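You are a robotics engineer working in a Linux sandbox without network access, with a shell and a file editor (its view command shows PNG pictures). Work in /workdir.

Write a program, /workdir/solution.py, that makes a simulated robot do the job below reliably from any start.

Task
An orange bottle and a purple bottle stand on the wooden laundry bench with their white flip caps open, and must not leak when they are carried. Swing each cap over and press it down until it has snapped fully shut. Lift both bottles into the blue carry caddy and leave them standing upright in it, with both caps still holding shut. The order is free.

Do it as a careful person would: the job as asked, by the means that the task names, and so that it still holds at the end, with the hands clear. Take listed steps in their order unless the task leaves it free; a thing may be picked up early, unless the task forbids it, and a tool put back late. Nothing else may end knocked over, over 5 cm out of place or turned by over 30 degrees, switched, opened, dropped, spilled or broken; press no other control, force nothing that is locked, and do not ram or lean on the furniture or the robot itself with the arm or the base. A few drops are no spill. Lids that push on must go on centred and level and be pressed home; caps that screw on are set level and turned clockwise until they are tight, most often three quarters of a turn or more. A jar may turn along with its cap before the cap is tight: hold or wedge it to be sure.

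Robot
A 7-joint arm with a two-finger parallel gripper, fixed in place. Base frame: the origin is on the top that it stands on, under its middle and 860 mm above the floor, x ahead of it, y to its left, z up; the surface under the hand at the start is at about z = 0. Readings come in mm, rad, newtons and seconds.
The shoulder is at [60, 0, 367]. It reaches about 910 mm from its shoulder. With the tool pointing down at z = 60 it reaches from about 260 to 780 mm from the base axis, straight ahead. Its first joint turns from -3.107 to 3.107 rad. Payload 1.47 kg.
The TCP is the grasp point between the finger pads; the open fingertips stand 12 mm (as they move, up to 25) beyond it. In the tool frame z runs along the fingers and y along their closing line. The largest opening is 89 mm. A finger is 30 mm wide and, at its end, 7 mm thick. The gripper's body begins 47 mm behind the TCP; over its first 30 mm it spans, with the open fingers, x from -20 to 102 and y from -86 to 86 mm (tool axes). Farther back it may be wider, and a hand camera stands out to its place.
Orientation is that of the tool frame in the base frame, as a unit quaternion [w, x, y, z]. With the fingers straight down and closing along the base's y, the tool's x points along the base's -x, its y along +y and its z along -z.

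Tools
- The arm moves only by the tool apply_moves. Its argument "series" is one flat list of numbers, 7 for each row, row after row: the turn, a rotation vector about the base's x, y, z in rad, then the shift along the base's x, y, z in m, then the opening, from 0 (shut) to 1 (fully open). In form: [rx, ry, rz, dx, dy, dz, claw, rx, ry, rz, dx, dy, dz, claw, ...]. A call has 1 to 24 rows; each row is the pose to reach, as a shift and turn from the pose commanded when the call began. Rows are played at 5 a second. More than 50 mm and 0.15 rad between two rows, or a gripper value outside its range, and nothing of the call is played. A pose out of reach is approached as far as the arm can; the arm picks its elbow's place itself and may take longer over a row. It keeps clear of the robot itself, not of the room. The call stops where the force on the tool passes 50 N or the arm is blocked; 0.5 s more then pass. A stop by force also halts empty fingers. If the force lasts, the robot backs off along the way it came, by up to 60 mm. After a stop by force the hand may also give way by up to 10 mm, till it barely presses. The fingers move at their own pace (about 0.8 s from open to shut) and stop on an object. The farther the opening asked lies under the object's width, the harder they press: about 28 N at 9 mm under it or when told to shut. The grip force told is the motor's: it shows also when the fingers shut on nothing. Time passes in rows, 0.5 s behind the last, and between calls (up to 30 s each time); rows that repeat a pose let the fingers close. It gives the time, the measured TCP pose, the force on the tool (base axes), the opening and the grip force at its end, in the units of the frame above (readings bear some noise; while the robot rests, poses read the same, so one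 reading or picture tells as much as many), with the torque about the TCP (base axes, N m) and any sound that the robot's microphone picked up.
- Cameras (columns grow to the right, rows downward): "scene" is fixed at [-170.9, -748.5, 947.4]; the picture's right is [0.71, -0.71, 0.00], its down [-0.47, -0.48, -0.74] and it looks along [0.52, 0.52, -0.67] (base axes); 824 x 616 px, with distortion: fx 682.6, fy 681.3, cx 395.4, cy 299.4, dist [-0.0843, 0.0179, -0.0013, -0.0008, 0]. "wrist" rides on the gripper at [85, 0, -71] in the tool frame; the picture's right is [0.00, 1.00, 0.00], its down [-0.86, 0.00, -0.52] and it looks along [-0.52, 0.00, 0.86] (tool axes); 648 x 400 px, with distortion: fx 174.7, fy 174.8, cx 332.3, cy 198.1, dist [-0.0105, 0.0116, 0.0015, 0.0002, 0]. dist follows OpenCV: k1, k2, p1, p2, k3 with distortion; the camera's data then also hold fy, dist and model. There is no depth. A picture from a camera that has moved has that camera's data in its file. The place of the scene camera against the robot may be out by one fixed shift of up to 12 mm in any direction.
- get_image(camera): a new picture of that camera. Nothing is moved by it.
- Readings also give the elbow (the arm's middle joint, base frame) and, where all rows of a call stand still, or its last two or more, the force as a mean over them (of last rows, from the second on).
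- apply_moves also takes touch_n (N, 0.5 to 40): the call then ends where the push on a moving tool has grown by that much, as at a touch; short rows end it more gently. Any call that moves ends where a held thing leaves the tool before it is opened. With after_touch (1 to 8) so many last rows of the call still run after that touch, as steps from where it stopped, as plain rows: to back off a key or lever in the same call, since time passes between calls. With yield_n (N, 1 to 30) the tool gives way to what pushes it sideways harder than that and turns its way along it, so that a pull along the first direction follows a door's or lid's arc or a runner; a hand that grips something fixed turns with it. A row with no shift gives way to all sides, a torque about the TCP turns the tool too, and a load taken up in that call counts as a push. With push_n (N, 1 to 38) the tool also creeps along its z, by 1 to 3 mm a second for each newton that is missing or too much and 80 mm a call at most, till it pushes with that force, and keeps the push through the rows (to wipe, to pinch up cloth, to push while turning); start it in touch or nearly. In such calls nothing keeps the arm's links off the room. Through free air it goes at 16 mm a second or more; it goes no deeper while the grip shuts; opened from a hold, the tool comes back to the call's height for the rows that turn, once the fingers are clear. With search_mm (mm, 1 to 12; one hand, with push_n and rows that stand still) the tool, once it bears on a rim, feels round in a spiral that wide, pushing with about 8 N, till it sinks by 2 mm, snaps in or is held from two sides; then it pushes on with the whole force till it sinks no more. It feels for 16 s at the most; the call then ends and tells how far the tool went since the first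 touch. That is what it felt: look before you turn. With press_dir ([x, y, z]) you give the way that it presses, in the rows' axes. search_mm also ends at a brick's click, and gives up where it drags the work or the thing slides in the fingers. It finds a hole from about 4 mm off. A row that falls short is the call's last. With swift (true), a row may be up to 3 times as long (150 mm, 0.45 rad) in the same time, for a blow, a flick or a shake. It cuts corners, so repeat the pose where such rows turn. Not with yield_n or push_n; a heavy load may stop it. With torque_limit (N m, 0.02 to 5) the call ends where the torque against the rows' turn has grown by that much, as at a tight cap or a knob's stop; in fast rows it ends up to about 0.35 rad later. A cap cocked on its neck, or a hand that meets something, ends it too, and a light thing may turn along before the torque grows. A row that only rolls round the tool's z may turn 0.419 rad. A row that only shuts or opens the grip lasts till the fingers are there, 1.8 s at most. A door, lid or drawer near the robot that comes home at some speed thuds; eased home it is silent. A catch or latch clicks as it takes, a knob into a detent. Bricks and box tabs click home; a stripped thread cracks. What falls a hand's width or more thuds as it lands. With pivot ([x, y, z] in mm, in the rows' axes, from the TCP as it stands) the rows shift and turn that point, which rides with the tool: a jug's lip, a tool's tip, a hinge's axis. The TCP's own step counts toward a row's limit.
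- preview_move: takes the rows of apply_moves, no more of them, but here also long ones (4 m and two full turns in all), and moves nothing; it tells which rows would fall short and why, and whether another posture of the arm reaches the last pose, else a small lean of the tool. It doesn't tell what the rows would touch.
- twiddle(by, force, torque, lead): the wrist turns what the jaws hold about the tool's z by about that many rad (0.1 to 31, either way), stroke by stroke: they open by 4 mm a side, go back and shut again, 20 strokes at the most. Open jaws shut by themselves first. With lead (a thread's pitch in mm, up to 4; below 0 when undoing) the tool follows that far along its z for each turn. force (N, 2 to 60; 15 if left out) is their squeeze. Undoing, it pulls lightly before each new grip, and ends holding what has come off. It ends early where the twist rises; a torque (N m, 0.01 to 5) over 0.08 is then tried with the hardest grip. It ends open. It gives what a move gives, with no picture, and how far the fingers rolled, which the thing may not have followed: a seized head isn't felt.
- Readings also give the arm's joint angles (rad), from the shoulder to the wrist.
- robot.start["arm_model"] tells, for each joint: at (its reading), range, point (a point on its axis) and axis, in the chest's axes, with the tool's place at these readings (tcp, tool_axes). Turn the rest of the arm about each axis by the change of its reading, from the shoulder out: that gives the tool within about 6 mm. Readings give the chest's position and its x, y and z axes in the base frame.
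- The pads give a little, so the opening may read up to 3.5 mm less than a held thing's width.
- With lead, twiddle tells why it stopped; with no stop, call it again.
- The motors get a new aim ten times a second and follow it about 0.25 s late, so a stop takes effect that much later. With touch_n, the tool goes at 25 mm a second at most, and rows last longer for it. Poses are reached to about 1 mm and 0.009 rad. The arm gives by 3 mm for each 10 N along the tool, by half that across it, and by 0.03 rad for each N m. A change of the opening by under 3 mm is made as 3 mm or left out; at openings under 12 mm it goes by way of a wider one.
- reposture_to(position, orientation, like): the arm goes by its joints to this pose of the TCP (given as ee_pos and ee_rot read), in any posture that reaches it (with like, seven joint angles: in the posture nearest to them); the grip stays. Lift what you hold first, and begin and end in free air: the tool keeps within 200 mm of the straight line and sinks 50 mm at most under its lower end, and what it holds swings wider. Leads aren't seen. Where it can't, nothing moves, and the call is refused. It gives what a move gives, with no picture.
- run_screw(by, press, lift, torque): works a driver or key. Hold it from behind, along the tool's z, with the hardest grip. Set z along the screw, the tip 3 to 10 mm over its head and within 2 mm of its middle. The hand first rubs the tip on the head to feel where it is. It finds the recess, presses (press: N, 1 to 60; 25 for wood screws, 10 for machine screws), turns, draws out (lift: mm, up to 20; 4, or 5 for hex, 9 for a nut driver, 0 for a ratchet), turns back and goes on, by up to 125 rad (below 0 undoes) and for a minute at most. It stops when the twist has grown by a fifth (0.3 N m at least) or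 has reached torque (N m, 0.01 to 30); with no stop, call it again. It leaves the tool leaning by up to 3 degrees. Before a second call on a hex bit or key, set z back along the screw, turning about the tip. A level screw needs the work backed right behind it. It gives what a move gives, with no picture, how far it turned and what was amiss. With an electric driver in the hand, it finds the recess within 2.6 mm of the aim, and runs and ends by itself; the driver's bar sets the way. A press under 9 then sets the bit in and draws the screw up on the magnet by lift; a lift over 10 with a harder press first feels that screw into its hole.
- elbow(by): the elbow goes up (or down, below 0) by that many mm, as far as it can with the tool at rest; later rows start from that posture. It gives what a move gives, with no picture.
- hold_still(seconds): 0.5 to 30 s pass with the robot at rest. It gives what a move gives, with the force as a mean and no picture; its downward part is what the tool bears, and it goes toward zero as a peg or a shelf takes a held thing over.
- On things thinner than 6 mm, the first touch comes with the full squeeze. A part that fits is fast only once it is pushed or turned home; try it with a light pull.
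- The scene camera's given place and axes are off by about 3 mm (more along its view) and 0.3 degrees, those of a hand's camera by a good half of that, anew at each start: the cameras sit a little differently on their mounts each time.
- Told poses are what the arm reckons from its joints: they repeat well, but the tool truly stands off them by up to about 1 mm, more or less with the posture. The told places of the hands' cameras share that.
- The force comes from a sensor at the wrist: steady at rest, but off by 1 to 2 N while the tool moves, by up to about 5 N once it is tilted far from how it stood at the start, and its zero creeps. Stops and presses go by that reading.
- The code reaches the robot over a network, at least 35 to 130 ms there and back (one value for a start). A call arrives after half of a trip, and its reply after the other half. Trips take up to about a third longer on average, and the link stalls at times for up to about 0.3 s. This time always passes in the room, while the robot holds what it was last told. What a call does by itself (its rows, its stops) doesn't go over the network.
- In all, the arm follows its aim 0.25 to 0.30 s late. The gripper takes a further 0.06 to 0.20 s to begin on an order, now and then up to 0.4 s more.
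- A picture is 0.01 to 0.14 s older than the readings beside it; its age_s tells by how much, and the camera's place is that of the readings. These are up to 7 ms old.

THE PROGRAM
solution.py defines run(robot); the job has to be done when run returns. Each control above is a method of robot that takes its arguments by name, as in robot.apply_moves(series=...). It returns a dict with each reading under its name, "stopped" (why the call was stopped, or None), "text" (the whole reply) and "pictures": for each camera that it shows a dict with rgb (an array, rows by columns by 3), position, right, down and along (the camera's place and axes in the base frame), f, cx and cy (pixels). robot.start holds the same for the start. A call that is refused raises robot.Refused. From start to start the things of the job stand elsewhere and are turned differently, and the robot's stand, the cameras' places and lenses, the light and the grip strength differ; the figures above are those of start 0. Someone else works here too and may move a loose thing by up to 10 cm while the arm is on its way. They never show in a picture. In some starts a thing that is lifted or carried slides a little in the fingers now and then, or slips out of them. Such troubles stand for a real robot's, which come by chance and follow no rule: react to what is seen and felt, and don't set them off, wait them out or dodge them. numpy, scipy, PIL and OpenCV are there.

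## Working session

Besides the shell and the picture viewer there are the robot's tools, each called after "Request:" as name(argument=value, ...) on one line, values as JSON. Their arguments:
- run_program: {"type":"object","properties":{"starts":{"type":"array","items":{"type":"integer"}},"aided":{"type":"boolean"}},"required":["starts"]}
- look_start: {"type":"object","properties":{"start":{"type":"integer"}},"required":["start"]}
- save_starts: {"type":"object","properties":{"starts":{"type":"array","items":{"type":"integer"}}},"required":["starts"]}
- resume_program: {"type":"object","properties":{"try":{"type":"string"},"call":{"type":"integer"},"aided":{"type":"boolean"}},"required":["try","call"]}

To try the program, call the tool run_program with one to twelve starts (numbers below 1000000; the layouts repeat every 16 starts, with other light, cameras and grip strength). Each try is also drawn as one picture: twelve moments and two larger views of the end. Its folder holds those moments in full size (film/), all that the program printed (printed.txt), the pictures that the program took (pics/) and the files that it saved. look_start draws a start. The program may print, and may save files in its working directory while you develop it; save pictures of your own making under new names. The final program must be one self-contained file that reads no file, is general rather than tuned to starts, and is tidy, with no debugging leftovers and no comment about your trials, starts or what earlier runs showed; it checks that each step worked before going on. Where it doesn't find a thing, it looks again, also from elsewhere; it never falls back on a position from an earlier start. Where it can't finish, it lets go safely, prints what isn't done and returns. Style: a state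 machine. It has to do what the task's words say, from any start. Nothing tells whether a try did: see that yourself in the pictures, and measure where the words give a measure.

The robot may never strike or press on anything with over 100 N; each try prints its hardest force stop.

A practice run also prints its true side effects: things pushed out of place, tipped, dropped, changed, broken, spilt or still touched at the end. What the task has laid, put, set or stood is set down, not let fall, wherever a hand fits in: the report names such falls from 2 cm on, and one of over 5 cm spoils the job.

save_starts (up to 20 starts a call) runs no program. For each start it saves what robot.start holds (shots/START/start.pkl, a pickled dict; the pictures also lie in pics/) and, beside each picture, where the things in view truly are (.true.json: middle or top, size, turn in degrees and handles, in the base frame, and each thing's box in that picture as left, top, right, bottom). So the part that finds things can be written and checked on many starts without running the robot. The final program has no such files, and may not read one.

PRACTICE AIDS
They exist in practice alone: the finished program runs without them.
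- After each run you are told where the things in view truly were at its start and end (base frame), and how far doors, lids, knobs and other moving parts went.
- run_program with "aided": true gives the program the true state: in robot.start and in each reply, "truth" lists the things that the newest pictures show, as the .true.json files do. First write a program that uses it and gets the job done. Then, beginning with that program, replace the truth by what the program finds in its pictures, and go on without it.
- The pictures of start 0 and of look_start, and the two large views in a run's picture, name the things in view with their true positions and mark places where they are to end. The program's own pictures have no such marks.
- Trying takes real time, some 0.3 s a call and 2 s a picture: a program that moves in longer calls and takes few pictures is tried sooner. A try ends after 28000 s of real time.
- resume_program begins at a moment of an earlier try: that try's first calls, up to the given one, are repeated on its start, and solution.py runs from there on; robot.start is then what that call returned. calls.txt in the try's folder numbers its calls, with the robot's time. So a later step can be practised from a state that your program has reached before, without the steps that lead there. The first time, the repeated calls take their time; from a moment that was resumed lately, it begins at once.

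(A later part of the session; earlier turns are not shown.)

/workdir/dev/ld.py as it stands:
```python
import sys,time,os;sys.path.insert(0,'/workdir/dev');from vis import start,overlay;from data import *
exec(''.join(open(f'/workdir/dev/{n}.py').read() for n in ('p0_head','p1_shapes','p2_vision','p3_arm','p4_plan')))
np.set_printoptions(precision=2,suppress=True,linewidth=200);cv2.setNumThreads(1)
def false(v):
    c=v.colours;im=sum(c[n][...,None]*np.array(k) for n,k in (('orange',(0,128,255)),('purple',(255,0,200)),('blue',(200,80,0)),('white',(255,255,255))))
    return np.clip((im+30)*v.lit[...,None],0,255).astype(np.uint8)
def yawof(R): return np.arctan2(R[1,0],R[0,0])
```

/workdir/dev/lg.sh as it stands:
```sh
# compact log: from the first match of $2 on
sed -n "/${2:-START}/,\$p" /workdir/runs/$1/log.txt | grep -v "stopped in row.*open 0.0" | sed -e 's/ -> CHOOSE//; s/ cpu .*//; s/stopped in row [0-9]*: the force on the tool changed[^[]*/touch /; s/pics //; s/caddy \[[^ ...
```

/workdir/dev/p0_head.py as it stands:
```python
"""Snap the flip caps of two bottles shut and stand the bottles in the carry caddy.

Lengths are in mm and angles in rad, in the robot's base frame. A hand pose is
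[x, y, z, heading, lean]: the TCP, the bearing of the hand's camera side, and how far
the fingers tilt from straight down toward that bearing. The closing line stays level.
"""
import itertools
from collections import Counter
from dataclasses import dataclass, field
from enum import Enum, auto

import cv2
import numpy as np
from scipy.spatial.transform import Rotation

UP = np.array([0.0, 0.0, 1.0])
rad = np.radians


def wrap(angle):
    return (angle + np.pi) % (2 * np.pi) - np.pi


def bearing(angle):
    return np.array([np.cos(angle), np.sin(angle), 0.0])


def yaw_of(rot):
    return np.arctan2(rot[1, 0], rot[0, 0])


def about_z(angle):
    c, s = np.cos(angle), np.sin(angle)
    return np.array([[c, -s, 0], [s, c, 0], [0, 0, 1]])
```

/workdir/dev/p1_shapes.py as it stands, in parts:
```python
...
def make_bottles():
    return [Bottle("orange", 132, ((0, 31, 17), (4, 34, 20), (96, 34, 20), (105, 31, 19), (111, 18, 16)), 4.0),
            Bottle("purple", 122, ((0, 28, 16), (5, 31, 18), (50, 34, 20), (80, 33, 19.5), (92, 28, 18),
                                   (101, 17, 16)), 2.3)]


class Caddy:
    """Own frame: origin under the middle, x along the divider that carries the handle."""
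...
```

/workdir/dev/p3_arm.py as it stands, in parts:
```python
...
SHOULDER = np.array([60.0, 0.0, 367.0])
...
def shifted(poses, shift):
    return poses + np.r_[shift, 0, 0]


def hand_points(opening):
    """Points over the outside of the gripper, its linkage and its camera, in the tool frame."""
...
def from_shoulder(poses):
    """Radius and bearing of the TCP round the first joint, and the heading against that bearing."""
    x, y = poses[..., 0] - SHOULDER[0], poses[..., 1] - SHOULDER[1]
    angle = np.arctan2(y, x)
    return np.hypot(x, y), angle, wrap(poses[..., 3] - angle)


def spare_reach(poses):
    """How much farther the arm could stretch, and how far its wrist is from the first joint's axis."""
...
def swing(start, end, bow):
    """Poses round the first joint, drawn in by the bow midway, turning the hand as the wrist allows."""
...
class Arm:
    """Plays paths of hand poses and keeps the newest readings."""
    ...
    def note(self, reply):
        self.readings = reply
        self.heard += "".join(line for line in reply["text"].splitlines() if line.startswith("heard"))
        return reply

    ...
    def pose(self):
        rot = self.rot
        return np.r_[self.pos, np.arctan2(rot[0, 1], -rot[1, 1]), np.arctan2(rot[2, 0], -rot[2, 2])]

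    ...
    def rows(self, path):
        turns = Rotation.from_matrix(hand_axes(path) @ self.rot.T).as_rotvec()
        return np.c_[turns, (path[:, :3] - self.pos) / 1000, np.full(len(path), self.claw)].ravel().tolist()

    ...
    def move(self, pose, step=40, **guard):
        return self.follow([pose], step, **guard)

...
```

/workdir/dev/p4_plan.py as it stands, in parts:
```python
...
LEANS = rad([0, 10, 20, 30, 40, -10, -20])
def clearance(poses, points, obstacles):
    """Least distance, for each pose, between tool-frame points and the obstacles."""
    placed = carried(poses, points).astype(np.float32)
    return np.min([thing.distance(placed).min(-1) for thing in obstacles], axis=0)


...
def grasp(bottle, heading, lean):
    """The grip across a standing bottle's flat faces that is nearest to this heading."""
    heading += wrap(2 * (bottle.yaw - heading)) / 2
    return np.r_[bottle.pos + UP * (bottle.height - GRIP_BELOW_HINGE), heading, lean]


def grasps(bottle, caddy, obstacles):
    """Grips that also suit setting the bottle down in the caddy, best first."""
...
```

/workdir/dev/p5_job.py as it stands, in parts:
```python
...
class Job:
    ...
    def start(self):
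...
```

View /tmp/w.png

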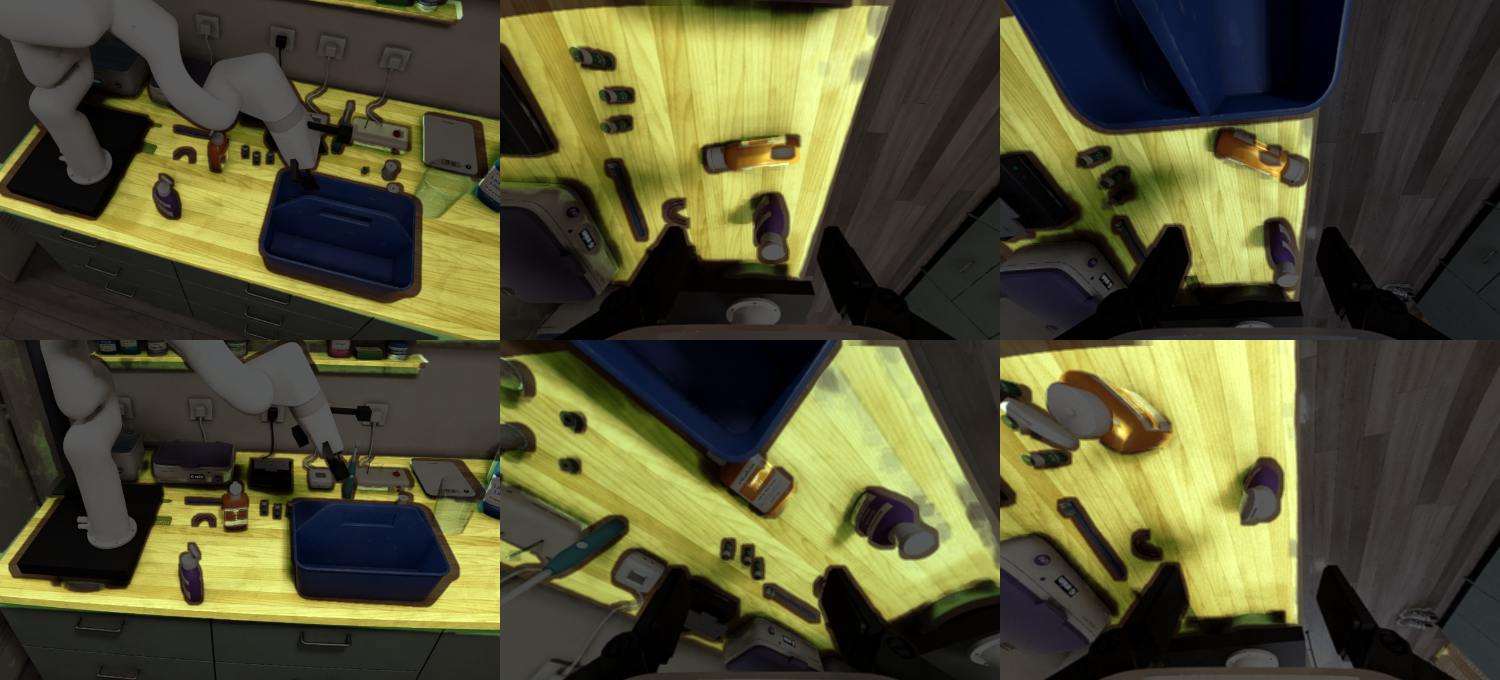

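Request:
run_program(starts=[5,23,0,2,4,7], aided=true)

```text
start 5: the program ran to its end; ended at 104 s after 242 calls; force stops 0; side effects: none; picture: runs/010_start5/film.png
truly, at the start (base frame, mm): collar gel flip cap middle [259.0, 92.0, 149.0], turned to 70.0 degrees (shut 0.0, open 150.0); brush rinse flip cap middle [760.0, 247.0, 139.0], turned to 70.0 degrees (shut 0.0, open 150.0); collar gel bottle middle [273.0, 99.0, 66.0], turned 116.0 degrees; carry caddy middle [884.0, 32.0, 105.0], turned 0.0 degrees; brush rinse bottle middle [747.0, 239.0, 61.0], turned -58.0 degrees
truly, at the end (base frame, mm): collar gel flip cap middle [732.0, 1.0, 137.0], turned to 0.0 degrees (shut 0.0, open 150.0); brush rinse flip cap middle [747.0, 239.0, 126.0], turned to -0.0 degrees (shut 0.0, open 150.0); collar gel bottle middle [752.0, -14.0, 72.0], turned 51.0 degrees; carry caddy middle [883.0, 32.0, 105.0], turned 0.0 degrees; brush rinse bottle middle [747.0, 239.0, 61.0], turned -58.0 degrees; electric toothbrush head middle [875.0, 326.0, 205.0], turned to -0.0 degrees (shut 0.0, open 360.0); rechargeable battery middle [680.0, 230.0, 25.0], turned 0.0 degrees; rechargeable battery middle [640.0, 215.0, 25.0], turned 0.0 degrees; electric toothbrush button middle [875.0, 321.0, 90.0], slid to -0.0 (shut 0.0, open 3.0); rechargeable battery middle [600.0, 230.0, 25.0], turned 0.0 degrees; battery charger contact lid middle [620.0, 405.0, 70.0], turned to -0.0 degrees (shut 0.0, open 160.0); electric toothbrush middle [875.0, 335.0, 105.0], turned 0.0 degrees; toothbrush charger middle [790.0, 400.0, 21.0], turned 0.0 degrees; battery charger middle [620.0, 402.0, 36.0], turned 0.0 degrees; toothbrush middle [442.0, 270.0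, 9.0], turned -90.0 degrees; ultraviolet steriliser start button middle [440.0, 357.0, 40.0], slid to -0.0 (shut 0.0, open 3.0)
truly, parts that move: collar gel flip cap turns from 0 (shut) to 150 (open) degrees: 70 at the start, -0 to 70 on the way, 0 at the end; brush rinse flip cap turns from 0 (shut) to 150 (open) degrees: 70 at the start, -0 to 70 on the way, -0 at the end; electric toothbrush head turns from 0 (shut) to 360 (open) degrees: -0 at the start, -0 to -0 on the way, -0 at the end; electric toothbrush button slides from 0 (shut) to 3 (open) mm: -0 at the start, -0 to -0 on the way, -0 at the end; battery charger contact lid turns from 0 (shut) to 160 (open) degrees: -0 at the start, -0 to -0 on the way, -0 at the end; ultrasonic cleaner start button slides from 0 (shut) to 3 (open) mm: -0 at the start, -0 to -0 on the way, -0 at the end; ultraviolet steriliser lid turns from 0 (shut) to 100 (open) degrees: -0 at the start, -0 to -0 on the way, -0 at the end; ultrasonic cleaner lid turns from 0 (shut) to 100 (open) degrees: -0 at the start, -0 to -0 on the way, -0 at the end
Not done: the orange bottle is not known to have its cap snapped shut.
Not done: the purple bottle is not in the caddy.

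start 23: the program ran to its end; ended at 130 s after 83 calls; force stops 0; side effects: none; picture: runs/010_start23/film.png
truly, at the start (base frame, mm): collar gel flip cap middle [229.0, 92.0, 149.0], turned to 70.0 degrees (shut 0.0, open 150.0); brush rinse flip cap middle [502.0, 9.0, 139.0], turned to 70.0 degrees (shut 0.0, open 150.0); collar gel bottle middle [233.0, 77.0, 66.0], turned 15.0 degrees; carry caddy middle [891.0, -40.0, 105.0], turned 3.0 degrees; brush rinse bottle middle [489.0, 1.0, 61.0], turned -60.0 degrees
truly, at the end (base frame, mm): collar gel flip cap middle [781.0, 13.0, 140.0], turned to -0.0 degrees (shut 0.0, open 150.0); brush rinse flip cap middle [788.0, -102.0, 130.0], turned to -0.0 degrees (shut 0.0, open 150.0); collar gel bottle middle [781.0, 13.0, 70.0], turned 122.0 degrees; carry caddy middle [891.0, -40.0, 105.0], turned 3.0 degrees; brush rinse bottle middle [788.0, -102.0, 65.0], turned 48.0 degrees; electric toothbrush head middle [825.0, 326.0, 205.0], turned to -0.0 degrees (shut 0.0, open 360.0); rechargeable battery middle [630.0, 230.0, 25.0], turned 0.0 degrees; electric toothbrush button middle [825.0, 321.0, 90.0], slid to -0.0 (shut 0.0, open 3.0); bobbin middle [930.0, 200.0, 6.0], turned 0.0 degrees; electric toothbrush middle [825.0, 335.0, 105.0], turned 0.0 degrees; thread reel middle [1000.0, 200.0, 22.0], turned 0.0 degrees; bobbin middle [920.0, 270.0, 6.0], turned 0.0 degrees
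truly, parts that move: collar gel flip cap turns from 0 (shut) to 150 (open) degrees: 70 at the start, 0 to 70 on the way, -0 at the end; brush rinse flip cap turns from 0 (shut) to 150 (open) degrees: 70 at the start, 0 to 70 on the way, -0 at the end; electric toothbrush head turns from 0 (shut) to 360 (open) degrees: -0 at the start, -0 to -0 on the way, -0 at the end; electric toothbrush button slides from 0 (shut) to 3 (open) mm: -0 at the start, -0 to -0 on the way, -0 at the end; battery charger contact lid turns from 0 (shut) to 160 (open) degrees: -0 at the start, -0 to -0 on the way, -0 at the end; ultraviolet steriliser start button slides from 0 (shut) to 3 (open) mm: -0 at the start, -0 to -0 on the way, -0 at the end; laundry bench middle top drawer slides from 0 (shut) to 390 (open) mm: 0 at the start, 0 to 0 on the way, 0 at the end; ultraviolet steriliser lid turns from 0 (shut) to 100 (open) degrees: -0 at the start, -0 to -0 on the way, -0 at the end

start 0: the program ran to its end; ended at 115 s after 84 calls; force stops 0; side effects: none; picture: runs/010_start0/film.png
truly, at the start (base frame, mm): collar gel flip cap middle [170.0, -202.0, 149.0], turned to 70.0 degrees (shut 0.0, open 150.0); brush rinse flip cap middle [309.0, -326.0, 139.0], turned to 70.0 degrees (shut 0.0, open 150.0); collar gel bottle middle [175.0, -187.0, 66.0], turned 163.0 degrees; carry caddy middle [498.0, -508.0, 105.0], turned -35.0 degrees; brush rinse bottle middle [324.0, -329.0, 61.0], turned 78.0 degrees; guard tabs jar middle [658.0, 177.0, 418.0], turned -35.0 degrees; wall cupboard left cupboard right door middle [363.0, 119.0, 921.0], turned to 0.0 degrees (shut 0.0, open 92.0)
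truly, at the end (base frame, mm): collar gel flip cap middle [444.0, -396.0, 140.0], turned to -0.0 degrees (shut 0.0, open 150.0); brush rinse flip cap middle [373.0, -496.0, 130.0], turned to -0.0 degrees (shut 0.0, open 150.0); collar gel bottle middle [444.0, -396.0, 70.0], turned -156.0 degrees; carry caddy middle [498.0, -508.0, 105.0], turned -35.0 degrees; brush rinse bottle middle [373.0, -496.0, 65.0], turned 84.0 degrees; rechargeable battery middle [499.0, -194.0, 25.0], turned -45.0 degrees; rechargeable battery middle [537.0, -212.0, 25.0], turned -45.0 degrees; electric toothbrush head middle [743.0, -282.0, 205.0], turned to -0.0 degrees (shut 0.0, open 360.0); rechargeable battery middle [481.0, -155.0, 25.0], turned -45.0 degrees; electric toothbrush button middle [740.0, -286.0, 90.0], slid to -0.0 (shut 0.0, open 3.0); electric toothbrush middle [750.0, -275.0, 105.0], turned -45.0 degrees; mouth guard middle [318.0, -64.0, 5.0], turned -45.0 degrees; bobbin middle [728.0, -445.0, 6.0], turned -45.0 degrees; battery charger contact lid middle [619.0, -45.0, 70.0], turned to -0.0 degrees (shut 0.0, open 160.0)
truly, parts that move: collar gel flip cap turns from 0 (shut) to 150 (open) degrees: 70 at the start, 0 to 70 on the way, -0 at the end; brush rinse flip cap turns from 0 (shut) to 150 (open) degrees: 70 at the start, 0 to 70 on the way, -0 at the end; wall cupboard left cupboard right door turns from 0 (shut) to 92 (open) degrees: 0 at the start, 0 to 0 on the way, 0 at the end; electric toothbrush head turns from 0 (shut) to 360 (open) degrees: -0 at the start, -0 to -0 on the way, -0 at the end; electric toothbrush button slides from 0 (shut) to 3 (open) mm: -0 at the start, -0 to -0 on the way, -0 at the end; battery charger contact lid turns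 from 0 (shut) to 160 (open) degrees: -0 at the start, -0 to -0 on the way, -0 at the end; ultraviolet steriliser start button slides from 0 (shut) to 3 (open) mm: -0 at the start, -0 to -0 on the way, -0 at the end; laundry bench middle top drawer slides from 0 (shut) to 390 (open) mm: 0 at the start, 0 to 0 on the way, 0 at the end

start 2: the program ran to its end; ended at 115 s after 85 calls; force stops 0; side effects: none; picture: runs/010_start2/film.png
truly, at the start (base frame, mm): collar gel flip cap middle [455.0, 172.0, 149.0], turned to 70.0 degrees (shut 0.0, open 150.0); brush rinse flip cap middle [455.0, -13.0, 139.0], turned to 70.0 degrees (shut 0.0, open 150.0); collar gel bottle middle [440.0, 168.0, 66.0], turned -74.0 degrees; carry caddy middle [760.0, 5.0, 105.0], turned 0.0 degrees; brush rinse bottle middle [469.0, -6.0, 61.0], turned 117.0 degrees
truly, at the end (base frame, mm): collar gel flip cap middle [653.0, 67.0, 140.0], turned to -0.0 degrees (shut 0.0, open 150.0); brush rinse flip cap middle [654.0, -50.0, 130.0], turned to -0.0 degrees (shut 0.0, open 150.0); collar gel bottle middle [653.0, 67.0, 70.0], turned -106.0 degrees; carry caddy middle [760.0, 5.0, 105.0], turned 0.0 degrees; brush rinse bottle middle [654.0, -50.0, 65.0], turned 122.0 degrees; electric toothbrush head middle [725.0, 326.0, 205.0], turned to -0.0 degrees (shut 0.0, open 360.0); rechargeable battery middle [530.0, 230.0, 25.0], turned 0.0 degrees; rechargeable battery middle [490.0, 215.0, 25.0], turned 0.0 degrees; electric toothbrush button middle [725.0, 321.0, 90.0], slid to -0.0 (shut 0.0, open 3.0); rechargeable battery middle [450.0, 230.0, 25.0], turned 0.0 degrees; electric toothbrush middle [725.0, 335.0, 105.0], turned 0.0 degrees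; bobbin middle [830.0, 200.0, 6.0], turned 0.0 degrees; bobbin middle [820.0, 270.0, 6.0], turned 0.0 degrees; thread reel middle [900.0, 200.0, 22.0], turned 0.0 degrees; battery charger contact lid middle [470.0, 405.0, 70.0], turned to -0.0 degrees (shut 0.0, open 160.0); toothbrush charger middle [640.0, 400.0, 21.0], turned 0.0 degrees
truly, parts that move: collar gel flip cap turns from 0 (shut) to 150 (open) degrees: 70 at the start, 0 to 70 on the way, -0 at the end; brush rinse flip cap turns from 0 (shut) to 150 (open) degrees: 70 at the start, 0 to 70 on the way, -0 at the end; electric toothbrush head turns from 0 (shut) to 360 (open) degrees: -0 at the start, -0 to -0 on the way, -0 at the end; electric toothbrush button slides from 0 (shut) to 3 (open) mm: -0 at the start, -0 to -0 on the way, -0 at the end; battery charger contact lid turns from 0 (shut) to 160 (open) degrees: -0 at the start, -0 to -0 on the way, -0 at the end; ultraviolet steriliser start button slides from 0 (shut) to 3 (open) mm: -0 at the start, -0 to -0 on the way, -0 at the end; laundry bench middle top drawer slides from 0 (shut) to 390 (open) mm: 0 at the start, 0 to 0 on the way, 0 at the end; ultraviolet steriliser lid turns from 0 (shut) to 100 (open) degrees: -0 at the start, -0 to -0 on the way, -0 at the end

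start 4: the program ran to its end; ended at 118 s after 83 calls; force stops 0; side effects: none; picture: runs/010_start4/film.png
truly, at the start (base frame, mm): collar gel flip cap middle [307.0, 84.0, 149.0], turned to 70.0 degrees (shut 0.0, open 150.0); brush rinse flip cap middle [384.0, -32.0, 139.0], turned to 70.0 degrees (shut 0.0, open 150.0); collar gel bottle middle [308.0, 69.0, 66.0], turned 2.0 degrees; carry caddy middle [806.0, -11.0, 105.0], turned -95.0 degrees; brush rinse bottle middle [394.0, -21.0, 61.0], turned 139.0 degrees; silver dip jar middle [220.0, 590.0, 418.0], turned 12.0 degrees; sonic fluid bottle middle [125.0, 590.0, 461.0], turned 3.0 degrees; lens fluid flip cap middle [50.0, 590.0, 506.0], turned to -0.0 degrees (shut 0.0, open 150.0); guard tabs jar middle [490.0, 590.0, 418.0], turned 10.0 degrees; lens fluid bottle middle [50.0, 590.0, 446.0], turned 3.0 degrees
truly, at the end (base frame, mm): collar gel flip cap middle [740.0, -111.0, 140.0], turned to -0.0 degrees (shut 0.0, open 150.0); brush rinse flip cap middle [749.0, 8.0, 130.0], turned to -0.0 degrees (shut 0.0, open 150.0); collar gel bottle middle [740.0, -111.0, 70.0], turned -38.0 degrees; carry caddy middle [806.0, -11.0, 105.0], turned -95.0 degrees; brush rinse bottle middle [749.0, 8.0, 65.0], turned 175.0 degrees; rechargeable battery middle [640.0, 215.0, 25.0], turned 0.0 degrees; rechargeable battery middle [680.0, 230.0, 25.0], turned 0.0 degrees; rechargeable battery middle [600.0, 230.0, 25.0], turned 0.0 degrees
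truly, parts that move: collar gel flip cap turns from 0 (shut) to 150 (open) degrees: 70 at the start, 0 to 70 on the way, -0 at the end; brush rinse flip cap turns from 0 (shut) to 150 (open) degrees: 70 at the start, -0 to 70 on the way, -0 at the end; lens fluid flip cap turns from 0 (shut) to 150 (open) degrees: -0 at the start, -0 to -0 on the way, -0 at the end; electric toothbrush head turns from 0 (shut) to 360 (open) degrees: -0 at the start, -0 to -0 on the way, -0 at the end; electric toothbrush button slides from 0 (shut) to 3 (open) mm: -0 at the start, -0 to -0 on the way, -0 at the end; ultraviolet steriliser start button slides from 0 (shut) to 3 (open) mm: -0 at the start, -0 to -0 on the way, -0 at the end; laundry bench left top drawer slides from 0 (shut) to 390 (open) mm: 0 at the start, 0 to 0 on the way, 0 at the end; ultraviolet steriliser lid turns from 0 (shut) to 100 (open) degrees: -0 at the start, -0 to -0 on the way, -0 at the end

start 7: the program ran to its end; ended at 126 s after 87 calls; force stops 0; side effects: none; picture: runs/010_start7/film.png
truly, at the start (base frame, mm): collar gel flip cap middle [229.0, 92.0, 149.0], turned to 70.0 degrees (shut 0.0, open 150.0); brush rinse flip cap middle [502.0, 9.0, 139.0], turned to 70.0 degrees (shut 0.0, open 150.0); collar gel bottle middle [233.0, 77.0, 66.0], turned 15.0 degrees; carry caddy middle [891.0, -40.0, 105.0], turned 3.0 degrees; brush rinse bottle middle [489.0, 1.0, 61.0], turned -60.0 degrees
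truly, at the end (base frame, mm): collar gel flip cap middle [781.0, 14.0, 140.0], turned to -0.0 degrees (shut 0.0, open 150.0); brush rinse flip cap middle [787.0, -100.0, 130.0], turned to -0.0 degrees (shut 0.0, open 150.0); collar gel bottle middle [781.0, 14.0, 70.0], turned 123.0 degrees; carry caddy middle [891.0, -40.0, 105.0], turned 3.0 degrees; brush rinse bottle middle [787.0, -100.0, 65.0], turned 48.0 degrees; electric toothbrush head middle [825.0, 326.0, 205.0], turned to -0.0 degrees (shut 0.0, open 360.0); rechargeable battery middle [630.0, 230.0, 25.0], turned 0.0 degrees; electric toothbrush button middle [825.0, 321.0, 90.0], slid to -0.0 (shut 0.0, open 3.0); bobbin middle [930.0, 200.0, 6.0], turned 0.0 degrees; electric toothbrush middle [825.0, 335.0, 105.0], turned 0.0 degrees; thread reel middle [1000.0, 200.0, 22.0], turned 0.0 degrees; bobbin middle [920.0, 270.0, 6.0], turned 0.0 degrees
truly, parts that move: collar gel flip cap turns from 0 (shut) to 150 (open) degrees: 70 at the start, -0 to 70 on the way, -0 at the end; brush rinse flip cap turns from 0 (shut) to 150 (open) degrees: 70 at the start, 0 to 70 on the way, -0 at the end; electric toothbrush head turns from 0 (shut) to 360 (open) degrees: -0 at the start, -0 to -0 on the way, -0 at the end; electric toothbrush button slides from 0 (shut) to 3 (open) mm: -0 at the start, -0 to -0 on the way, -0 at the end; ultraviolet steriliser start button slides from 0 (shut) to 3 (open) mm: -0 at the start, -0 to -0 on the way, -0 at the end; battery charger contact lid turns from 0 (shut) to 160 (open) degrees: -0 at the start, -0 to -0 on the way, -0 at the end; laundry bench middle top drawer slides from 0 (shut) to 390 (open) mm: 0 at the start, 0 to 0 on the way, 0 at the end; ultrasonic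 cleaner start button slides from 0 (shut) to 3 (open) mm: -0 at the start, -0 to -0 on the way, -0 at the end
```

```bash
cd /workdir/dev; export OPENBLAS_NUM_THREADS=1; sh lg.sh 010_start5 | uniq -f1 | head -90
```

```text
5.0 START lean 0 
7.4 MEASURE_CADDY [0] lean 30 cerr [-2.2 4.4] 0.3
7.4 SEARCH [1] lean 30 orange [264.7 110.6 66. ] yaw 116 flap 74 up err [-8.3 11.6] -0
7.4 SEARCH [2] lean 30 purple [742.5 251.8 61. ] yaw -58 flap 70 up err [-4.5 12.8] -0
12.6 INSPECT [3] lean 20 purple [745.3 239.5 61. ] yaw -57 flap 77 up err [-1.7 0.5] 1
24.5 FOLD_CAP [4] lean 30 purple [745.3 239.5 61. ] yaw -58 flap 71 up err [-1.7 0.5] -0 -> PRESS_CAP
27.3 ['heard: click'] z 157.3 F [-1.3, -0.4, 20.1] open 0.0
32.5 INSPECT [5] lean 20 purple [745.6 239.8 61. ] yaw -58 flap 0 up S err [-1.4 0.8] -0
36.5 INSPECT [6] lean -0 orange [270.4 98.9 66. ] yaw 118 flap 71 up err [-2.6 -0.1] 2
50.1 FOLD_CAP [7] lean 30 orange [271.2 98.1 66. ] yaw 118 flap 71 up err [-1.8 -0.9] 2 -> PRESS_CAP
58.1 INSPECT [8] lean 0 orange [270.2 99.7 66. ] yaw 115 flap 0 up S err [-2.8 0.7] -1
70.6 GRIP [9, 10] lean 30 orange [271. 98.6 66. ] yaw 115 flap 0 up S err [-2. -0.4] -1 -> CARRY
78.0 stopped in row 7: the held thing left the tool; the commanded pose is ['heard: thud'] z 175.1 F [0.5, -0.3, -0.4] open 24.0
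78.0 CARRY [11] lean 30 cerr [-2.2 4.4] 0.3 orange [271. 98.6 66. ] yaw 115 flap 0 up S -> PUT_BACK
81.3 PUT_BACK lean 30 
84.0 MEASURE_CADDY [12] lean 30 cerr [0.9 4.4] 0.3
84.0 SEARCH [13] lean 30 orange [733.5 7.6 70. ] yaw -157 flap 41 up err [-18.5 21.6] -28
89.7 INSPECT [14] lean -0 orange [734.7 -4.4 70. ] yaw -62 flap 54 up err [-17.3 9.6] 67
89.7 reach index None of 0
89.7 FOLD_CAP lean -0 orange [734.7 -4.4 70. ] yaw -62 flap 54 up err [-17.3 9.6] 67
89.7 reach index None of 0
89.7 FOLD_CAP lean -0 orange [734.7 -4.4 70. ] yaw -62 flap 54 up err [-17.3 9.6] 67
89.7 reach index None of 0
89.7 FOLD_CAP lean -0 orange [734.7 -4.4 70. ] yaw -62 flap 54 up err [-17.3 9.6] 67
89.7 reach index None of 0
89.7 FOLD_CAP lean -0 orange [734.7 -4.4 70. ] yaw -62 flap 54 up err [-17.3 9.6] 67
89.7 reach index None of 0
89.7 FOLD_CAP lean -0 orange [734.7 -4.4 70. ] yaw -62 flap 54 up err [-17.3 9.6] 67
89.7 reach index None of 0
89.7 FOLD_CAP lean -0 orange [734.7 -4.4 70. ] yaw -62 flap 54 up err [-17.3 9.6] 67
89.7 reach index None of 0
89.7 FOLD_CAP lean -0 orange [734.7 -4.4 70. ] yaw -62 flap 54 up err [-17.3 9.6] 67
92.0 INSPECT [15] lean 20 purple [745.9 240.1 61. ] yaw -54 flap 0 up S err [-1.1 1.1] 4
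92.0 reach index None of 4
92.0 GRIP lean 20 purple [745.9 240.1 61. ] yaw -54 flap 0 up S err [-1.1 1.1] 4
92.0 reach index None of 4
92.0 GRIP lean 20 purple [745.9 240.1 61. ] yaw -54 flap 0 up S err [-1.1 1.1] 4
92.0 reach index None of 4
92.0 GRIP lean 20 purple [745.9 240.1 61. ] yaw -54 flap 0 up S err [-1.1 1.1] 4
92.0 reach index None of 4
92.0 GRIP lean 20 purple [745.9 240.1 61. ] yaw -54 flap 0 up S err [-1.1 1.1] 4
92.0 reach index None of 4
92.0 GRIP lean 20 purple [745.9 240.1 61. ] yaw -54 flap 0 up S err [-1.1 1.1] 4
92.0 reach index None of 4
92.0 GRIP lean 20 purple [745.9 240.1 61. ] yaw -54 flap 0 up S err [-1.1 1.1] 4
92.0 reach index None of 4
92.0 GRIP lean 20 purple [745.9 240.1 61. ] yaw -54 flap 0 up S err [-1.1 1.1] 4
92.0 reach index None of 4
92.0 GRIP lean 20 purple [745.9 240.1 61. ] yaw -54 flap 0 up S err [-1.1 1.1] 4
104.5 FINISH lean 20 purple [745.9 240.1 61. ] yaw -54 flap 0 up S err [-1.1 1.1] 4 -> DONE
```

View /workdir/runs/010_start5/film.png

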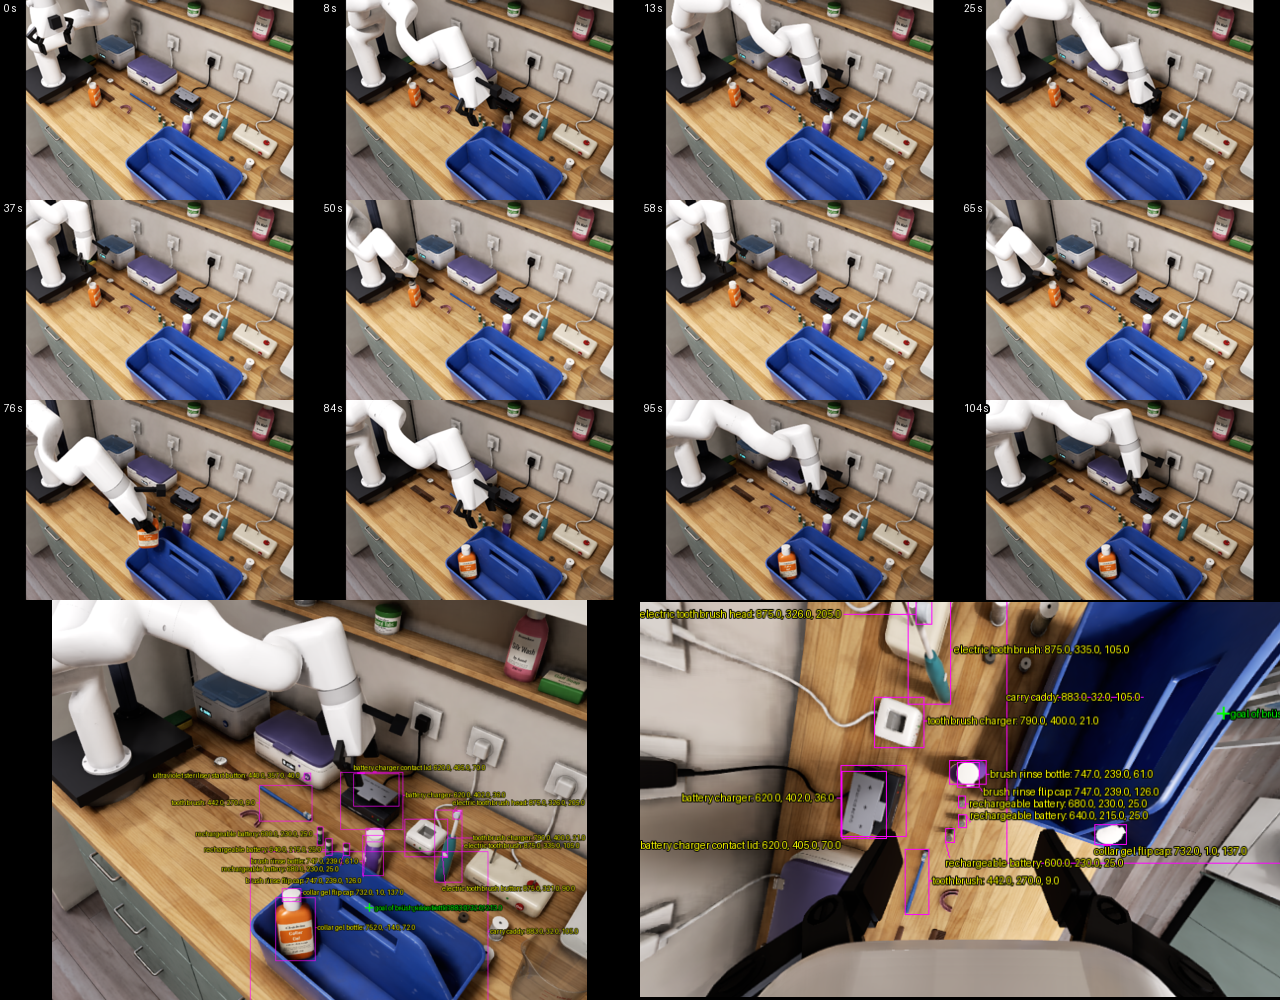

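```bash
cd /workdir/dev; export OPENBLAS_NUM_THREADS=1; grep -n "get_image\|preview" ../runs/010_start5/calls.txt | sed -n '20,50p' | cut -c1-200; cat > /tmp/t.py <<'E'
exec(open('/workdir/dev/ld.py').read())
L=pickle.load(open('/workdir/runs/010_start5/log.pkl','rb'));l=L[15]
B={b.colour:b for b in make_bottles()};cad=Caddy();cad.pos,cad.rot=l['caddy']
for c,b in B.items(): b.pos,b.rot,b.flap,b.snapped=l['est'][c]
b=B['purple'];ob=[Stand,cad,B['orange']]
poses = np.array([[grasp(b, b.yaw + half, lean) for half in (0, np.pi)] for lean in LEANS]).reshape(-1,5)
for p in poses: print(p[:3],np.degrees(p[3:]),np.degrees(from_shoulder(p)[2]),spare_reach(p)[0],spare_reach(shifted(p,UP*75))[0],spare_reach(shifted(p,UP*153))[0],clearance(p,hand_points(72),ob))
print(grasps(b,cad,ob))
E
python /tmp/t.py; python - <<'E'
import pickle;s=pickle.load(open('/workdir/shots/5/start.pkl','rb'));print(s['arm_model'])
E
```

```text
48:48 70.7 s preview_move
51:51 75.9 s get_image
55:55 81.4 s preview_move
57:57 84.0 s get_image
58:58 84.2 s get_image
59:59 85.1 s preview_move
62:62 89.7 s get_image
63:63 90.4 s preview_move
65:65 92.0 s get_image
66:66 92.5 s preview_move
67:67 92.6 s preview_move
68:68 92.7 s preview_move
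69:69 92.7 s preview_move
70:70 92.8 s preview_move
71:71 92.8 s preview_move
72:72 92.9 s preview_move
73:73 93.0 s preview_move
74:74 93.0 s preview_move
75:75 93.1 s preview_move
76:76 93.1 s preview_move
77:77 93.2 s preview_move
78:78 93.3 s preview_move
79:79 93.3 s preview_move
80:80 93.4 s preview_move
81:81 93.5 s preview_move
82:82 93.5 s preview_move
83:83 93.6 s preview_move
84:84 93.6 s preview_move
85:85 93.7 s preview_move
86:86 93.8 s preview_move
87:87 93.8 s preview_move
[745.65 239.84  98.  ] [-58.49   0.  ] -77.76719888597118 -2.7595760262842077 -4.543504902094014 -15.44933927912632 38.09727365535516
[745.65 239.84  98.  ] [121.51   0.  ] 102.2328011140288 -2.7595760262842077 -4.543504902094014 -15.44933927912632 38.09727365535516
[745.65 239.84  98.  ] [-58.49  10.  ] -77.76719888597118 4.851347764592447 3.7209361956880684 -6.603750594901385 37.82974808870702
[745.65 239.84  98.  ] [121.51  10.  ] 102.2328011140288 -13.125129600543346 -14.845990596678575 -25.523131003271487 29.211856304589475
[745.65 239.84  98.  ] [-58.49  20.  ] -77.76719888597118 9.479428939583158 9.688770347302238 0.7361124844707092 35.63793036176278
[745.65 239.84  98.  ] [121.51  20.  ] 102.2328011140288 -25.926164992657164 -26.86241564142597 -36.51072633190404 20.27995851806792
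[745.65 239.84  98.  ] [-58.49  30.  ] -77.76719888597118 10.989545430264911 13.174971559673736 6.3394701169094105 34.02862850469449
[745.65 239.84  98.  ] [121.51  30.  ] 102.2328011140288 -40.761237519237284 -40.21483047882714 -48.07197892882846 11.79158517331142
[745.65 239.84  98.  ] [-58.49  40.  ] -77.76719888597118 9.338340380044883 14.072423582686724 10.030211163033528 33.04448160978345
[745.65 239.84  98.  ] [121.51  40.  ] 102.2328011140288 -57.161992063451066 -54.485874921363006 -59.8525750939674 4.587929958333221
[745.65 239.84  98.  ] [-58.49 -10.  ] -77.76719888597118 -13.125129600543346 -14.845990596678575 -25.523131003271487 25.51700386459846
[745.65 239.84  98.  ] [121.51 -10.  ] 102.2328011140288 4.851347764592447 3.7209361956880684 -6.603750594901385 37.82974808870702
[745.65 239.84  98.  ] [-58.49 -20.  ] -77.76719888597118 -25.926164992657164 -26.86241564142597 -36.51072633190404 9.390243964978042
[745.65 239.84  98.  ] [121.51 -20.  ] 102.2328011140288 9.479428939583158 9.688770347302238 0.7361124844707092 35.63793036176278
[[745.65 239.84  98.    -1.02   0.52]
 [745.65 239.84  98.    -1.02   0.7 ]]
{'at': [-2.00521, -1.3844, 0.69028, 2.1026, 0.85731, 2.16438, 1.86174], 'range': [[-3.05433, 3.05433], [-2.02458, 2.05949], [-3.05433, 3.05433], [-0.05236, 3.15905], [-3.05433, 3.05433], [-1.65806, 3.10669], [-3.05433, 3.05433]], 'point': [[60.0, 0.0, 0.0], [60.0, 0.0, 0.0], [181.2, 261.2, 54.3], [208.4, 240.3, 94.1], [337.2, 12.0, 327.8], [337.2, 12.0, 327.8], [359.1, -60.7, 230.7]], 'axis': [[0.0, 0.0, 1.0], [0.9071, -0.4209, 0.0], [0.4136, 0.8914, 0.1853], [0.7491, -0.2176, -0.6257], [0.2361, -0.7947, 0.5591], [0.9582, 0.286, 0.0018], [0.0017, 0.0008, -1.0]], 'slides': [False, False, False, False, False, False, False], 'tcp': [359.4, -60.6, 80.9], 'tool_axes':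 [[-1.0, 0.0008, -0.0017], [0.0008, 1.0, 0.0008], [0.0017, 0.0008, -1.0]]}
```

```bash
cd /workdir/dev; export OPENBLAS_NUM_THREADS=1; cat > probe.py <<'E'


def run(robot):
    np.set_printoptions(precision=1,suppress=True,linewidth=200)
    arm=Arm(robot);print(arm.pose,np.degrees(arm.pose[3:]),robot.start['joint_angles'] if 'joint_angles' in robot.start else robot.start['text'])
    for z,wind,lean in ((98,-78,30),(98,-78,40),(173,-78,30),(250,-78,30),(250,-78,40),(98,0,0),(250,0,0),(250,0,30),(98,0,30),(250,-50,30),(250,78,30),(250,120,0),(250,-120,0)):
        ang=rad(19)
        def P(r): return np.r_[SHOULDER[:2]+bearing(ang)[:2]*r,z,ang+rad(wind),rad(lean)]
        rs=np.arange(600,950,1.0);sp=np.array([spare_reach(P(r))[0] for r in rs]);r0=rs[np.argmin(abs(sp))]
        lead=swing(arm.pose,P(r0-70),0)[3::4]
        path=np.vstack([lead,[P(r0+d) for d in np.arange(-60,26,5)]])
        t=robot.preview_move(series=arm.rows(path))['text']
        print(z,wind,lean,'r0',r0,'row of r0',len(lead)+13,'|',t.replace('\n',' ')[:330])
E
cat p0_head.py p1_shapes.py p2_vision.py p3_arm.py p4_plan.py probe.py > ../solution.py
```

```text
(no output)
```

Request:
resume_program(try="010_start5", call=65, aided=true)

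```text
start 5: the program ran to its end; ended at 93 s after 13 calls; force stops 0; side effects: none; picture: runs/011_start5/film.png
truly, at the start (base frame, mm): collar gel flip cap middle [259.0, 92.0, 149.0], turned to 70.0 degrees (shut 0.0, open 150.0); brush rinse flip cap middle [760.0, 247.0, 139.0], turned to 70.0 degrees (shut 0.0, open 150.0); collar gel bottle middle [273.0, 99.0, 66.0], turned 116.0 degrees; carry caddy middle [884.0, 32.0, 105.0], turned 0.0 degrees; brush rinse bottle middle [747.0, 239.0, 61.0], turned -58.0 degrees
truly, at the end (base frame, mm): collar gel flip cap middle [732.0, 1.0, 137.0], turned to 0.0 degrees (shut 0.0, open 150.0); brush rinse flip cap middle [747.0, 239.0, 126.0], turned to -0.0 degrees (shut 0.0, open 150.0); collar gel bottle middle [752.0, -14.0, 72.0], turned 51.0 degrees; carry caddy middle [883.0, 32.0, 105.0], turned 0.0 degrees; brush rinse bottle middle [747.0, 239.0, 61.0], turned -58.0 degrees; electric toothbrush head middle [875.0, 326.0, 205.0], turned to -0.0 degrees (shut 0.0, open 360.0); rechargeable battery middle [680.0, 230.0, 25.0], turned 0.0 degrees; rechargeable battery middle [640.0, 215.0, 25.0], turned 0.0 degrees; rechargeable battery middle [600.0, 230.0, 25.0], turned 0.0 degrees; electric toothbrush button middle [875.0, 321.0, 90.0], slid to -0.0 (shut 0.0, open 3.0); battery charger contact lid middle [620.0, 405.0, 70.0], turned to -0.0 degrees (shut 0.0, open 160.0); electric toothbrush middle [875.0, 335.0, 105.0], turned 0.0 degrees; toothbrush charger middle [790.0, 400.0, 21.0], turned 0.0 degrees; battery charger middle [620.0, 402.0, 36.0], turned 0.0 degrees; toothbrush middle [442.0, 270.0, 9.0], turned -90.0 degrees; bobbin middle [970.0, 270.0,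 6.0], turned 0.0 degrees
truly, parts that move: collar gel flip cap turns from 0 (shut) to 150 (open) degrees: 70 at the start, -0 to 70 on the way, 0 at the end; brush rinse flip cap turns from 0 (shut) to 150 (open) degrees: 70 at the start, -0 to 70 on the way, -0 at the end; electric toothbrush head turns from 0 (shut) to 360 (open) degrees: -0 at the start, -0 to -0 on the way, -0 at the end; electric toothbrush button slides from 0 (shut) to 3 (open) mm: -0 at the start, -0 to -0 on the way, -0 at the end; battery charger contact lid turns from 0 (shut) to 160 (open) degrees: -0 at the start, -0 to -0 on the way, -0 at the end; ultraviolet steriliser start button slides from 0 (shut) to 3 (open) mm: -0 at the start, -0 to -0 on the way, -0 at the end; ultrasonic cleaner start button slides from 0 (shut) to 3 (open) mm: -0 at the start, -0 to -0 on the way, -0 at the end; ultraviolet steriliser lid turns from 0 (shut) to 100 (open) degrees: -0 at the start, -0 to -0 on the way, -0 at the end
l short: row 8, 9, 10, 11, 12, 13, 14, 15, 16, 17, 18, 19, 20, 21, 22, 23, 24 (row 8: joint 1 at its end (1 is at the shoulder); short by 3.0 mm and 0.0 rad; no clear posture reaches the last pose from here; it does with the tool turned by [0.209, -0.349, 0.332] rad about the base axes)
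98 0 0 r0 724.0 row of r0 19 | would fall short: row 17, 18, 19, 20, 21, 22, 23, 24 (row 17: joint 1 at its end (1 is at the shoulder); short by 4.0 mm and 0.0 rad; no clear posture reaches the last pose from here; it does with the tool turned by [0.471, -0.227, 0.0] rad about the base axes)
250 0 0 r0 711.0 row of r0 19 | would fall short: row 18, 19, 20, 21, 22, 23, 24 (row 18: joint 1 at its end (1 is at the shoulder); short by 7.0 mm and 0.0 rad; no clear posture reaches the last pose from here; it does with the tool turned by [0.471, -0.227, 0.0] rad about the base axes)
250 0 30 r0 835.0 row of r0 19 | would fall short: row 17, 18, 19, 20, 21, 22, 23, 24 (row 17: joint 1 at its end (1 is at the shoulder); short by 4.0 mm and 0.0 rad; no clear posture reaches the last pose from here)
98 0 30 r0 831.0 row of r0 19 | would fall short: row 17, 18, 19, 20, 21, 22, 23, 24 (row 17: joint 1 at its end (1 is at the shoulder); short by 4.0 mm and 0.0 rad; no clear posture reaches the last pose from here)
250 -50 30 r0 790.0 row of r0 19 | would fall short: row 13, 14, 15, 16, 17, 18, 19, 20, 21, 22, 23, 24 (row 13: joint 1 at its end (1 is at the shoulder); short by 3.0 mm and 0.0 rad; no clear posture reaches the last pose from here; it does with the tool turned by [0.384, -0.227, 0.262] rad about the base axes)
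250 78 30 r0 733.0 row of r0 19 | would fall short: row 20, 21, 22, 23, 24 (row 20: joint 1 at its end (1 is at the shoulder); short by 6.0 mm and 0.0 rad; no clear posture reaches the last pose from here; it does with the tool turned by [0.401, -0.279, -0.192] rad about the base axes)
250 120 0 r0 711.0 row of r0 19 | would fall short: row 17, 18, 19, 20, 21, 22, 23, 24 (row 17: joint 1 at its end (1 is at the shoulder); short by 4.0 mm and 0.0 rad; no clear posture reaches the last pose from here; it does with the tool turned by [0.401, -0.349, 0.0] rad about the base axes)
250 -120 0 r0 711.0 row of r0 19 | would fall short: row 17, 18, 19, 20, 21, 22, 23, 24 (row 17: joint 1 at its end (1 is at the shoulder); short by 3.0 mm and 0.0 rad; no clear posture reaches the last pose from here; it does with the tool turned by [-0.105, -0.506, 0.0] rad about the base axes)
```

```bash
cd /workdir/dev; cat ../runs/011_start5/printed.txt | cut -c1-260 | head -12; grep -n "GRIP\|grip\|lean" ../runs/005_start5/printed.txt | head -20
```

```text
[707.7 226.9 242.1   0.3   0.3] [19.2 19.8] taken
98 -78 30 r0 737.0 row of r0 19 | would fall short: row 12, 13, 14, 15, 16, 17, 18, 19, 20, 21, 22, 23, 24 (row 12: joint 1 at its end (1 is at the shoulder); short by 7.0 mm and 0.0 rad; no clear posture reaches the last pose from here; it does with the tool 
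98 -78 40 r0 735.0 row of r0 19 | would fall short: row 9, 10, 11, 12, 13, 14, 15, 16, 17, 18, 19, 20, 21, 22, 23, 24 (row 9: joint 1 at its end (1 is at the shoulder); short by 5.0 mm and 0.0 rad; no clear posture reaches the last pose from here; it does with
173 -78 30 r0 739.0 row of r0 19 | would fall short: row 11, 12, 13, 14, 15, 16, 17, 18, 19, 20, 21, 22, 23, 24 (row 11: joint 1 at its end (1 is at the shoulder); short by 4.0 mm and 0.0 rad; no clear posture reaches the last pose from here; it does with the 
250 -78 30 r0 733.0 row of r0 19 | would fall short: row 11, 12, 13, 14, 15, 16, 17, 18, 19, 20, 21, 22, 23, 24 (row 11: joint 1 at its end (1 is at the shoulder); short by 5.0 mm and 0.0 rad; no clear posture reaches the last pose from here; it does with the 
250 -78 40 r0 736.0 row of r0 19 | would fall short: row 8, 9, 10, 11, 12, 13, 14, 15, 16, 17, 18, 19, 20, 21, 22, 23, 24 (row 8: joint 1 at its end (1 is at the shoulder); short by 3.0 mm and 0.0 rad; no clear posture reaches the last pose from here; it does 
98 0 0 r0 724.0 row of r0 19 | would fall short: row 17, 18, 19, 20, 21, 22, 23, 24 (row 17: joint 1 at its end (1 is at the shoulder); short by 4.0 mm and 0.0 rad; no clear posture reaches the last pose from here; it does with the tool turned by [0.471, -0.22
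250 0 0 r0 711.0 row of r0 19 | would fall short: row 18, 19, 20, 21, 22, 23, 24 (row 18: joint 1 at its end (1 is at the shoulder); short by 7.0 mm and 0.0 rad; no clear posture reaches the last pose from here; it does with the tool turned by [0.471, -0.227, 
250 0 30 r0 835.0 row of r0 19 | would fall short: row 17, 18, 19, 20, 21, 22, 23, 24 (row 17: joint 1 at its end (1 is at the shoulder); short by 4.0 mm and 0.0 rad; no clear posture reaches the last pose from here)
98 0 30 r0 831.0 row of r0 19 | would fall short: row 17, 18, 19, 20, 21, 22, 23, 24 (row 17: joint 1 at its end (1 is at the shoulder); short by 4.0 mm and 0.0 rad; no clear posture reaches the last pose from here)
250 -50 30 r0 790.0 row of r0 19 | would fall short: row 13, 14, 15, 16, 17, 18, 19, 20, 21, 22, 23, 24 (row 13: joint 1 at its end (1 is at the shoulder); short by 3.0 mm and 0.0 rad; no clear posture reaches the last pose from here; it does with the tool tur
250 78 30 r0 733.0 row of r0 19 | would fall short: row 20, 21, 22, 23, 24 (row 20: joint 1 at its end (1 is at the shoulder); short by 6.0 mm and 0.0 rad; no clear posture reaches the last pose from here; it does with the tool turned by [0.401, -0.279, -0.192
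5:44.2 grip True 40.0 27.9 [1.3, 0.6, 1.4] [1.3, 0.6, 1.6] 30.0
18:58.3 grip True 39.6 27.8 [1.0, 0.7, 1.3] [0.8, 0.3, 1.7] 30.0
```

```bash
cd /workdir/dev; grep -n "unwind\|reposture\|like" old/* 2>/dev/null | head; head -20 ../runs/010_start5/calls.txt; ls ../runs/010_start5 ../runs/010_start5/pics | head -30; python - <<'E'
import pickle;s=pickle.load(open('/workdir/shots/5/start.pkl','rb'));print({k:v for k,v in s.items() if k not in('pictures','arm_model','truth')})
E
```

```text
old/p2_vision.py:12:    """An undistorted picture with, for each colour, how much every pixel looks like it (0 to 1)."""
old/p2_vision.py:85:        self.canvas = np.zeros_like(self.evidence)
old/p2_vision.py:210:    """All places in the views where the bottle may be, the likeliest first."""
old/p3_arm.py:144:    def unwind(self, pose):
old/p3_arm.py:147:        like = [float(from_shoulder(pose)[1]), 0, 0, 1.5, 0, 1.5, 0]
old/p3_arm.py:148:        self.note(self.robot.reposture_to(position=pose[:3].tolist(), orientation=quat.tolist(), like=like))
1 1.7 s apply_moves
2 5.0 s reposture_to
3 5.1 s preview_move
4 7.4 s apply_moves
5 7.4 s get_image
6 7.5 s get_image
7 7.9 s get_image
8 8.4 s preview_move
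9 10.9 s apply_moves
10 12.6 s apply_moves
11 12.6 s get_image
12 13.2 s preview_move
13 14.9 s apply_moves
14 17.1 s apply_moves
15 17.1 s get_image
16 18.9 s apply_moves
17 20.9 s apply_moves
18 24.5 s apply_moves
19 27.3 s apply_moves
20 28.5 s apply_moves
../runs/010_start5:
calls.txt
film
film.png
log.pkl
log.txt
pics
printed.txt
solution.py

../runs/010_start5/pics:
000_scene.json
000_scene.png
000_wrist.json
000_wrist.png
006_wrist.json
006_wrist.png
007_scene.json
007_scene.png
008_scene.json
008_scene.png
012_wrist.json
012_wrist.png
017_wrist.json
017_wrist.png
029_wrist.json
029_wrist.png
033_wrist.json
033_wrist.png
038_wrist.json
{'stopped': None, 'text': 't: 0.0\nee_pos: [359.4, -60.7, 447.8]\nee_rot: [0.001, 0.0, 1.0, 0.0]\ncontact_force: [0.0, 0.0, 0.0]\nwrist_torque: [0.0, 0.0, 0.0]\nopening: 88.8\ngrip_force: 0.1\njoint angles: [-2.005, -1.384, 0.689, 2.103, 0.857, 2.164, 1.862]\nelbow: [207.9, 240.0, 461.0]\nchest position: [0.1, 0.0, 367.0]\nchest axes: [[1.0, 0.0, 0.0], [0.0, 1.0, 0.0], [0.0, 0.0, 1.0]]', 't': 0.0, 'ee_pos': [359.4, -60.7, 447.8], 'ee_rot': [0.001, 0.0, 1.0, 0.0], 'contact_force': [0.0, 0.0, 0.0], 'wrist_torque': [0.0, 0.0, 0.0], 'opening': 88.8, 'grip_force': 0.1, 'joint angles': [-2.005, -1.384, 0.689, 2.103, 0.857, 2.164, 1.862], 'elbow': [207.9, 240.0, 461.0], 'chest position': [0.1, 0.0, 367.0], 'chest axes': [[1.0, 0.0, 0.0], [0.0, 1.0, 0.0], [0.0, 0.0, 1.0]]}
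```

```bash
cd /workdir/dev; cat > probe.py <<'E'


def run(robot):
    np.set_printoptions(precision=2,suppress=True,linewidth=200)
    arm=Arm(robot);print(arm.pose,robot.start['joint angles'],robot.start['elbow'])
    ang=rad(19)
    arm.move(np.r_[SHOULDER[:2]+bearing(ang)[:2]*450,300,ang,0]);print(arm.readings['joint angles'],arm.readings['elbow'])
    r=robot.elbow(by=200);arm.note(r);print(arm.readings['joint angles'],arm.readings['elbow'])
    for z,wind,lean in ((98,-78,30),(250,-78,30),(98,0,0),(250,0,30),(250,78,30),):
        def P(r): return np.r_[SHOULDER[:2]+bearing(ang)[:2]*r,z,ang+rad(wind),rad(lean)]
        rs=np.arange(600,950,1.0);sp=np.array([spare_reach(P(r))[0] for r in rs]);r0=rs[np.argmin(abs(sp))]
        lead=swing(arm.pose,P(r0-70),0)[3::4]
        path=np.vstack([lead,[P(r0+d) for d in np.arange(-60,26,5)]])
        t=robot.preview_move(series=arm.rows(path))['text']
        print(z,wind,lean,'r0',r0,'row of r0',len(lead)+13,'|',t.replace('\n',' ')[:130])
E
cat p0_head.py p1_shapes.py p2_vision.py p3_arm.py p4_plan.py probe.py > ../solution.py
```

```text
(no output)
```

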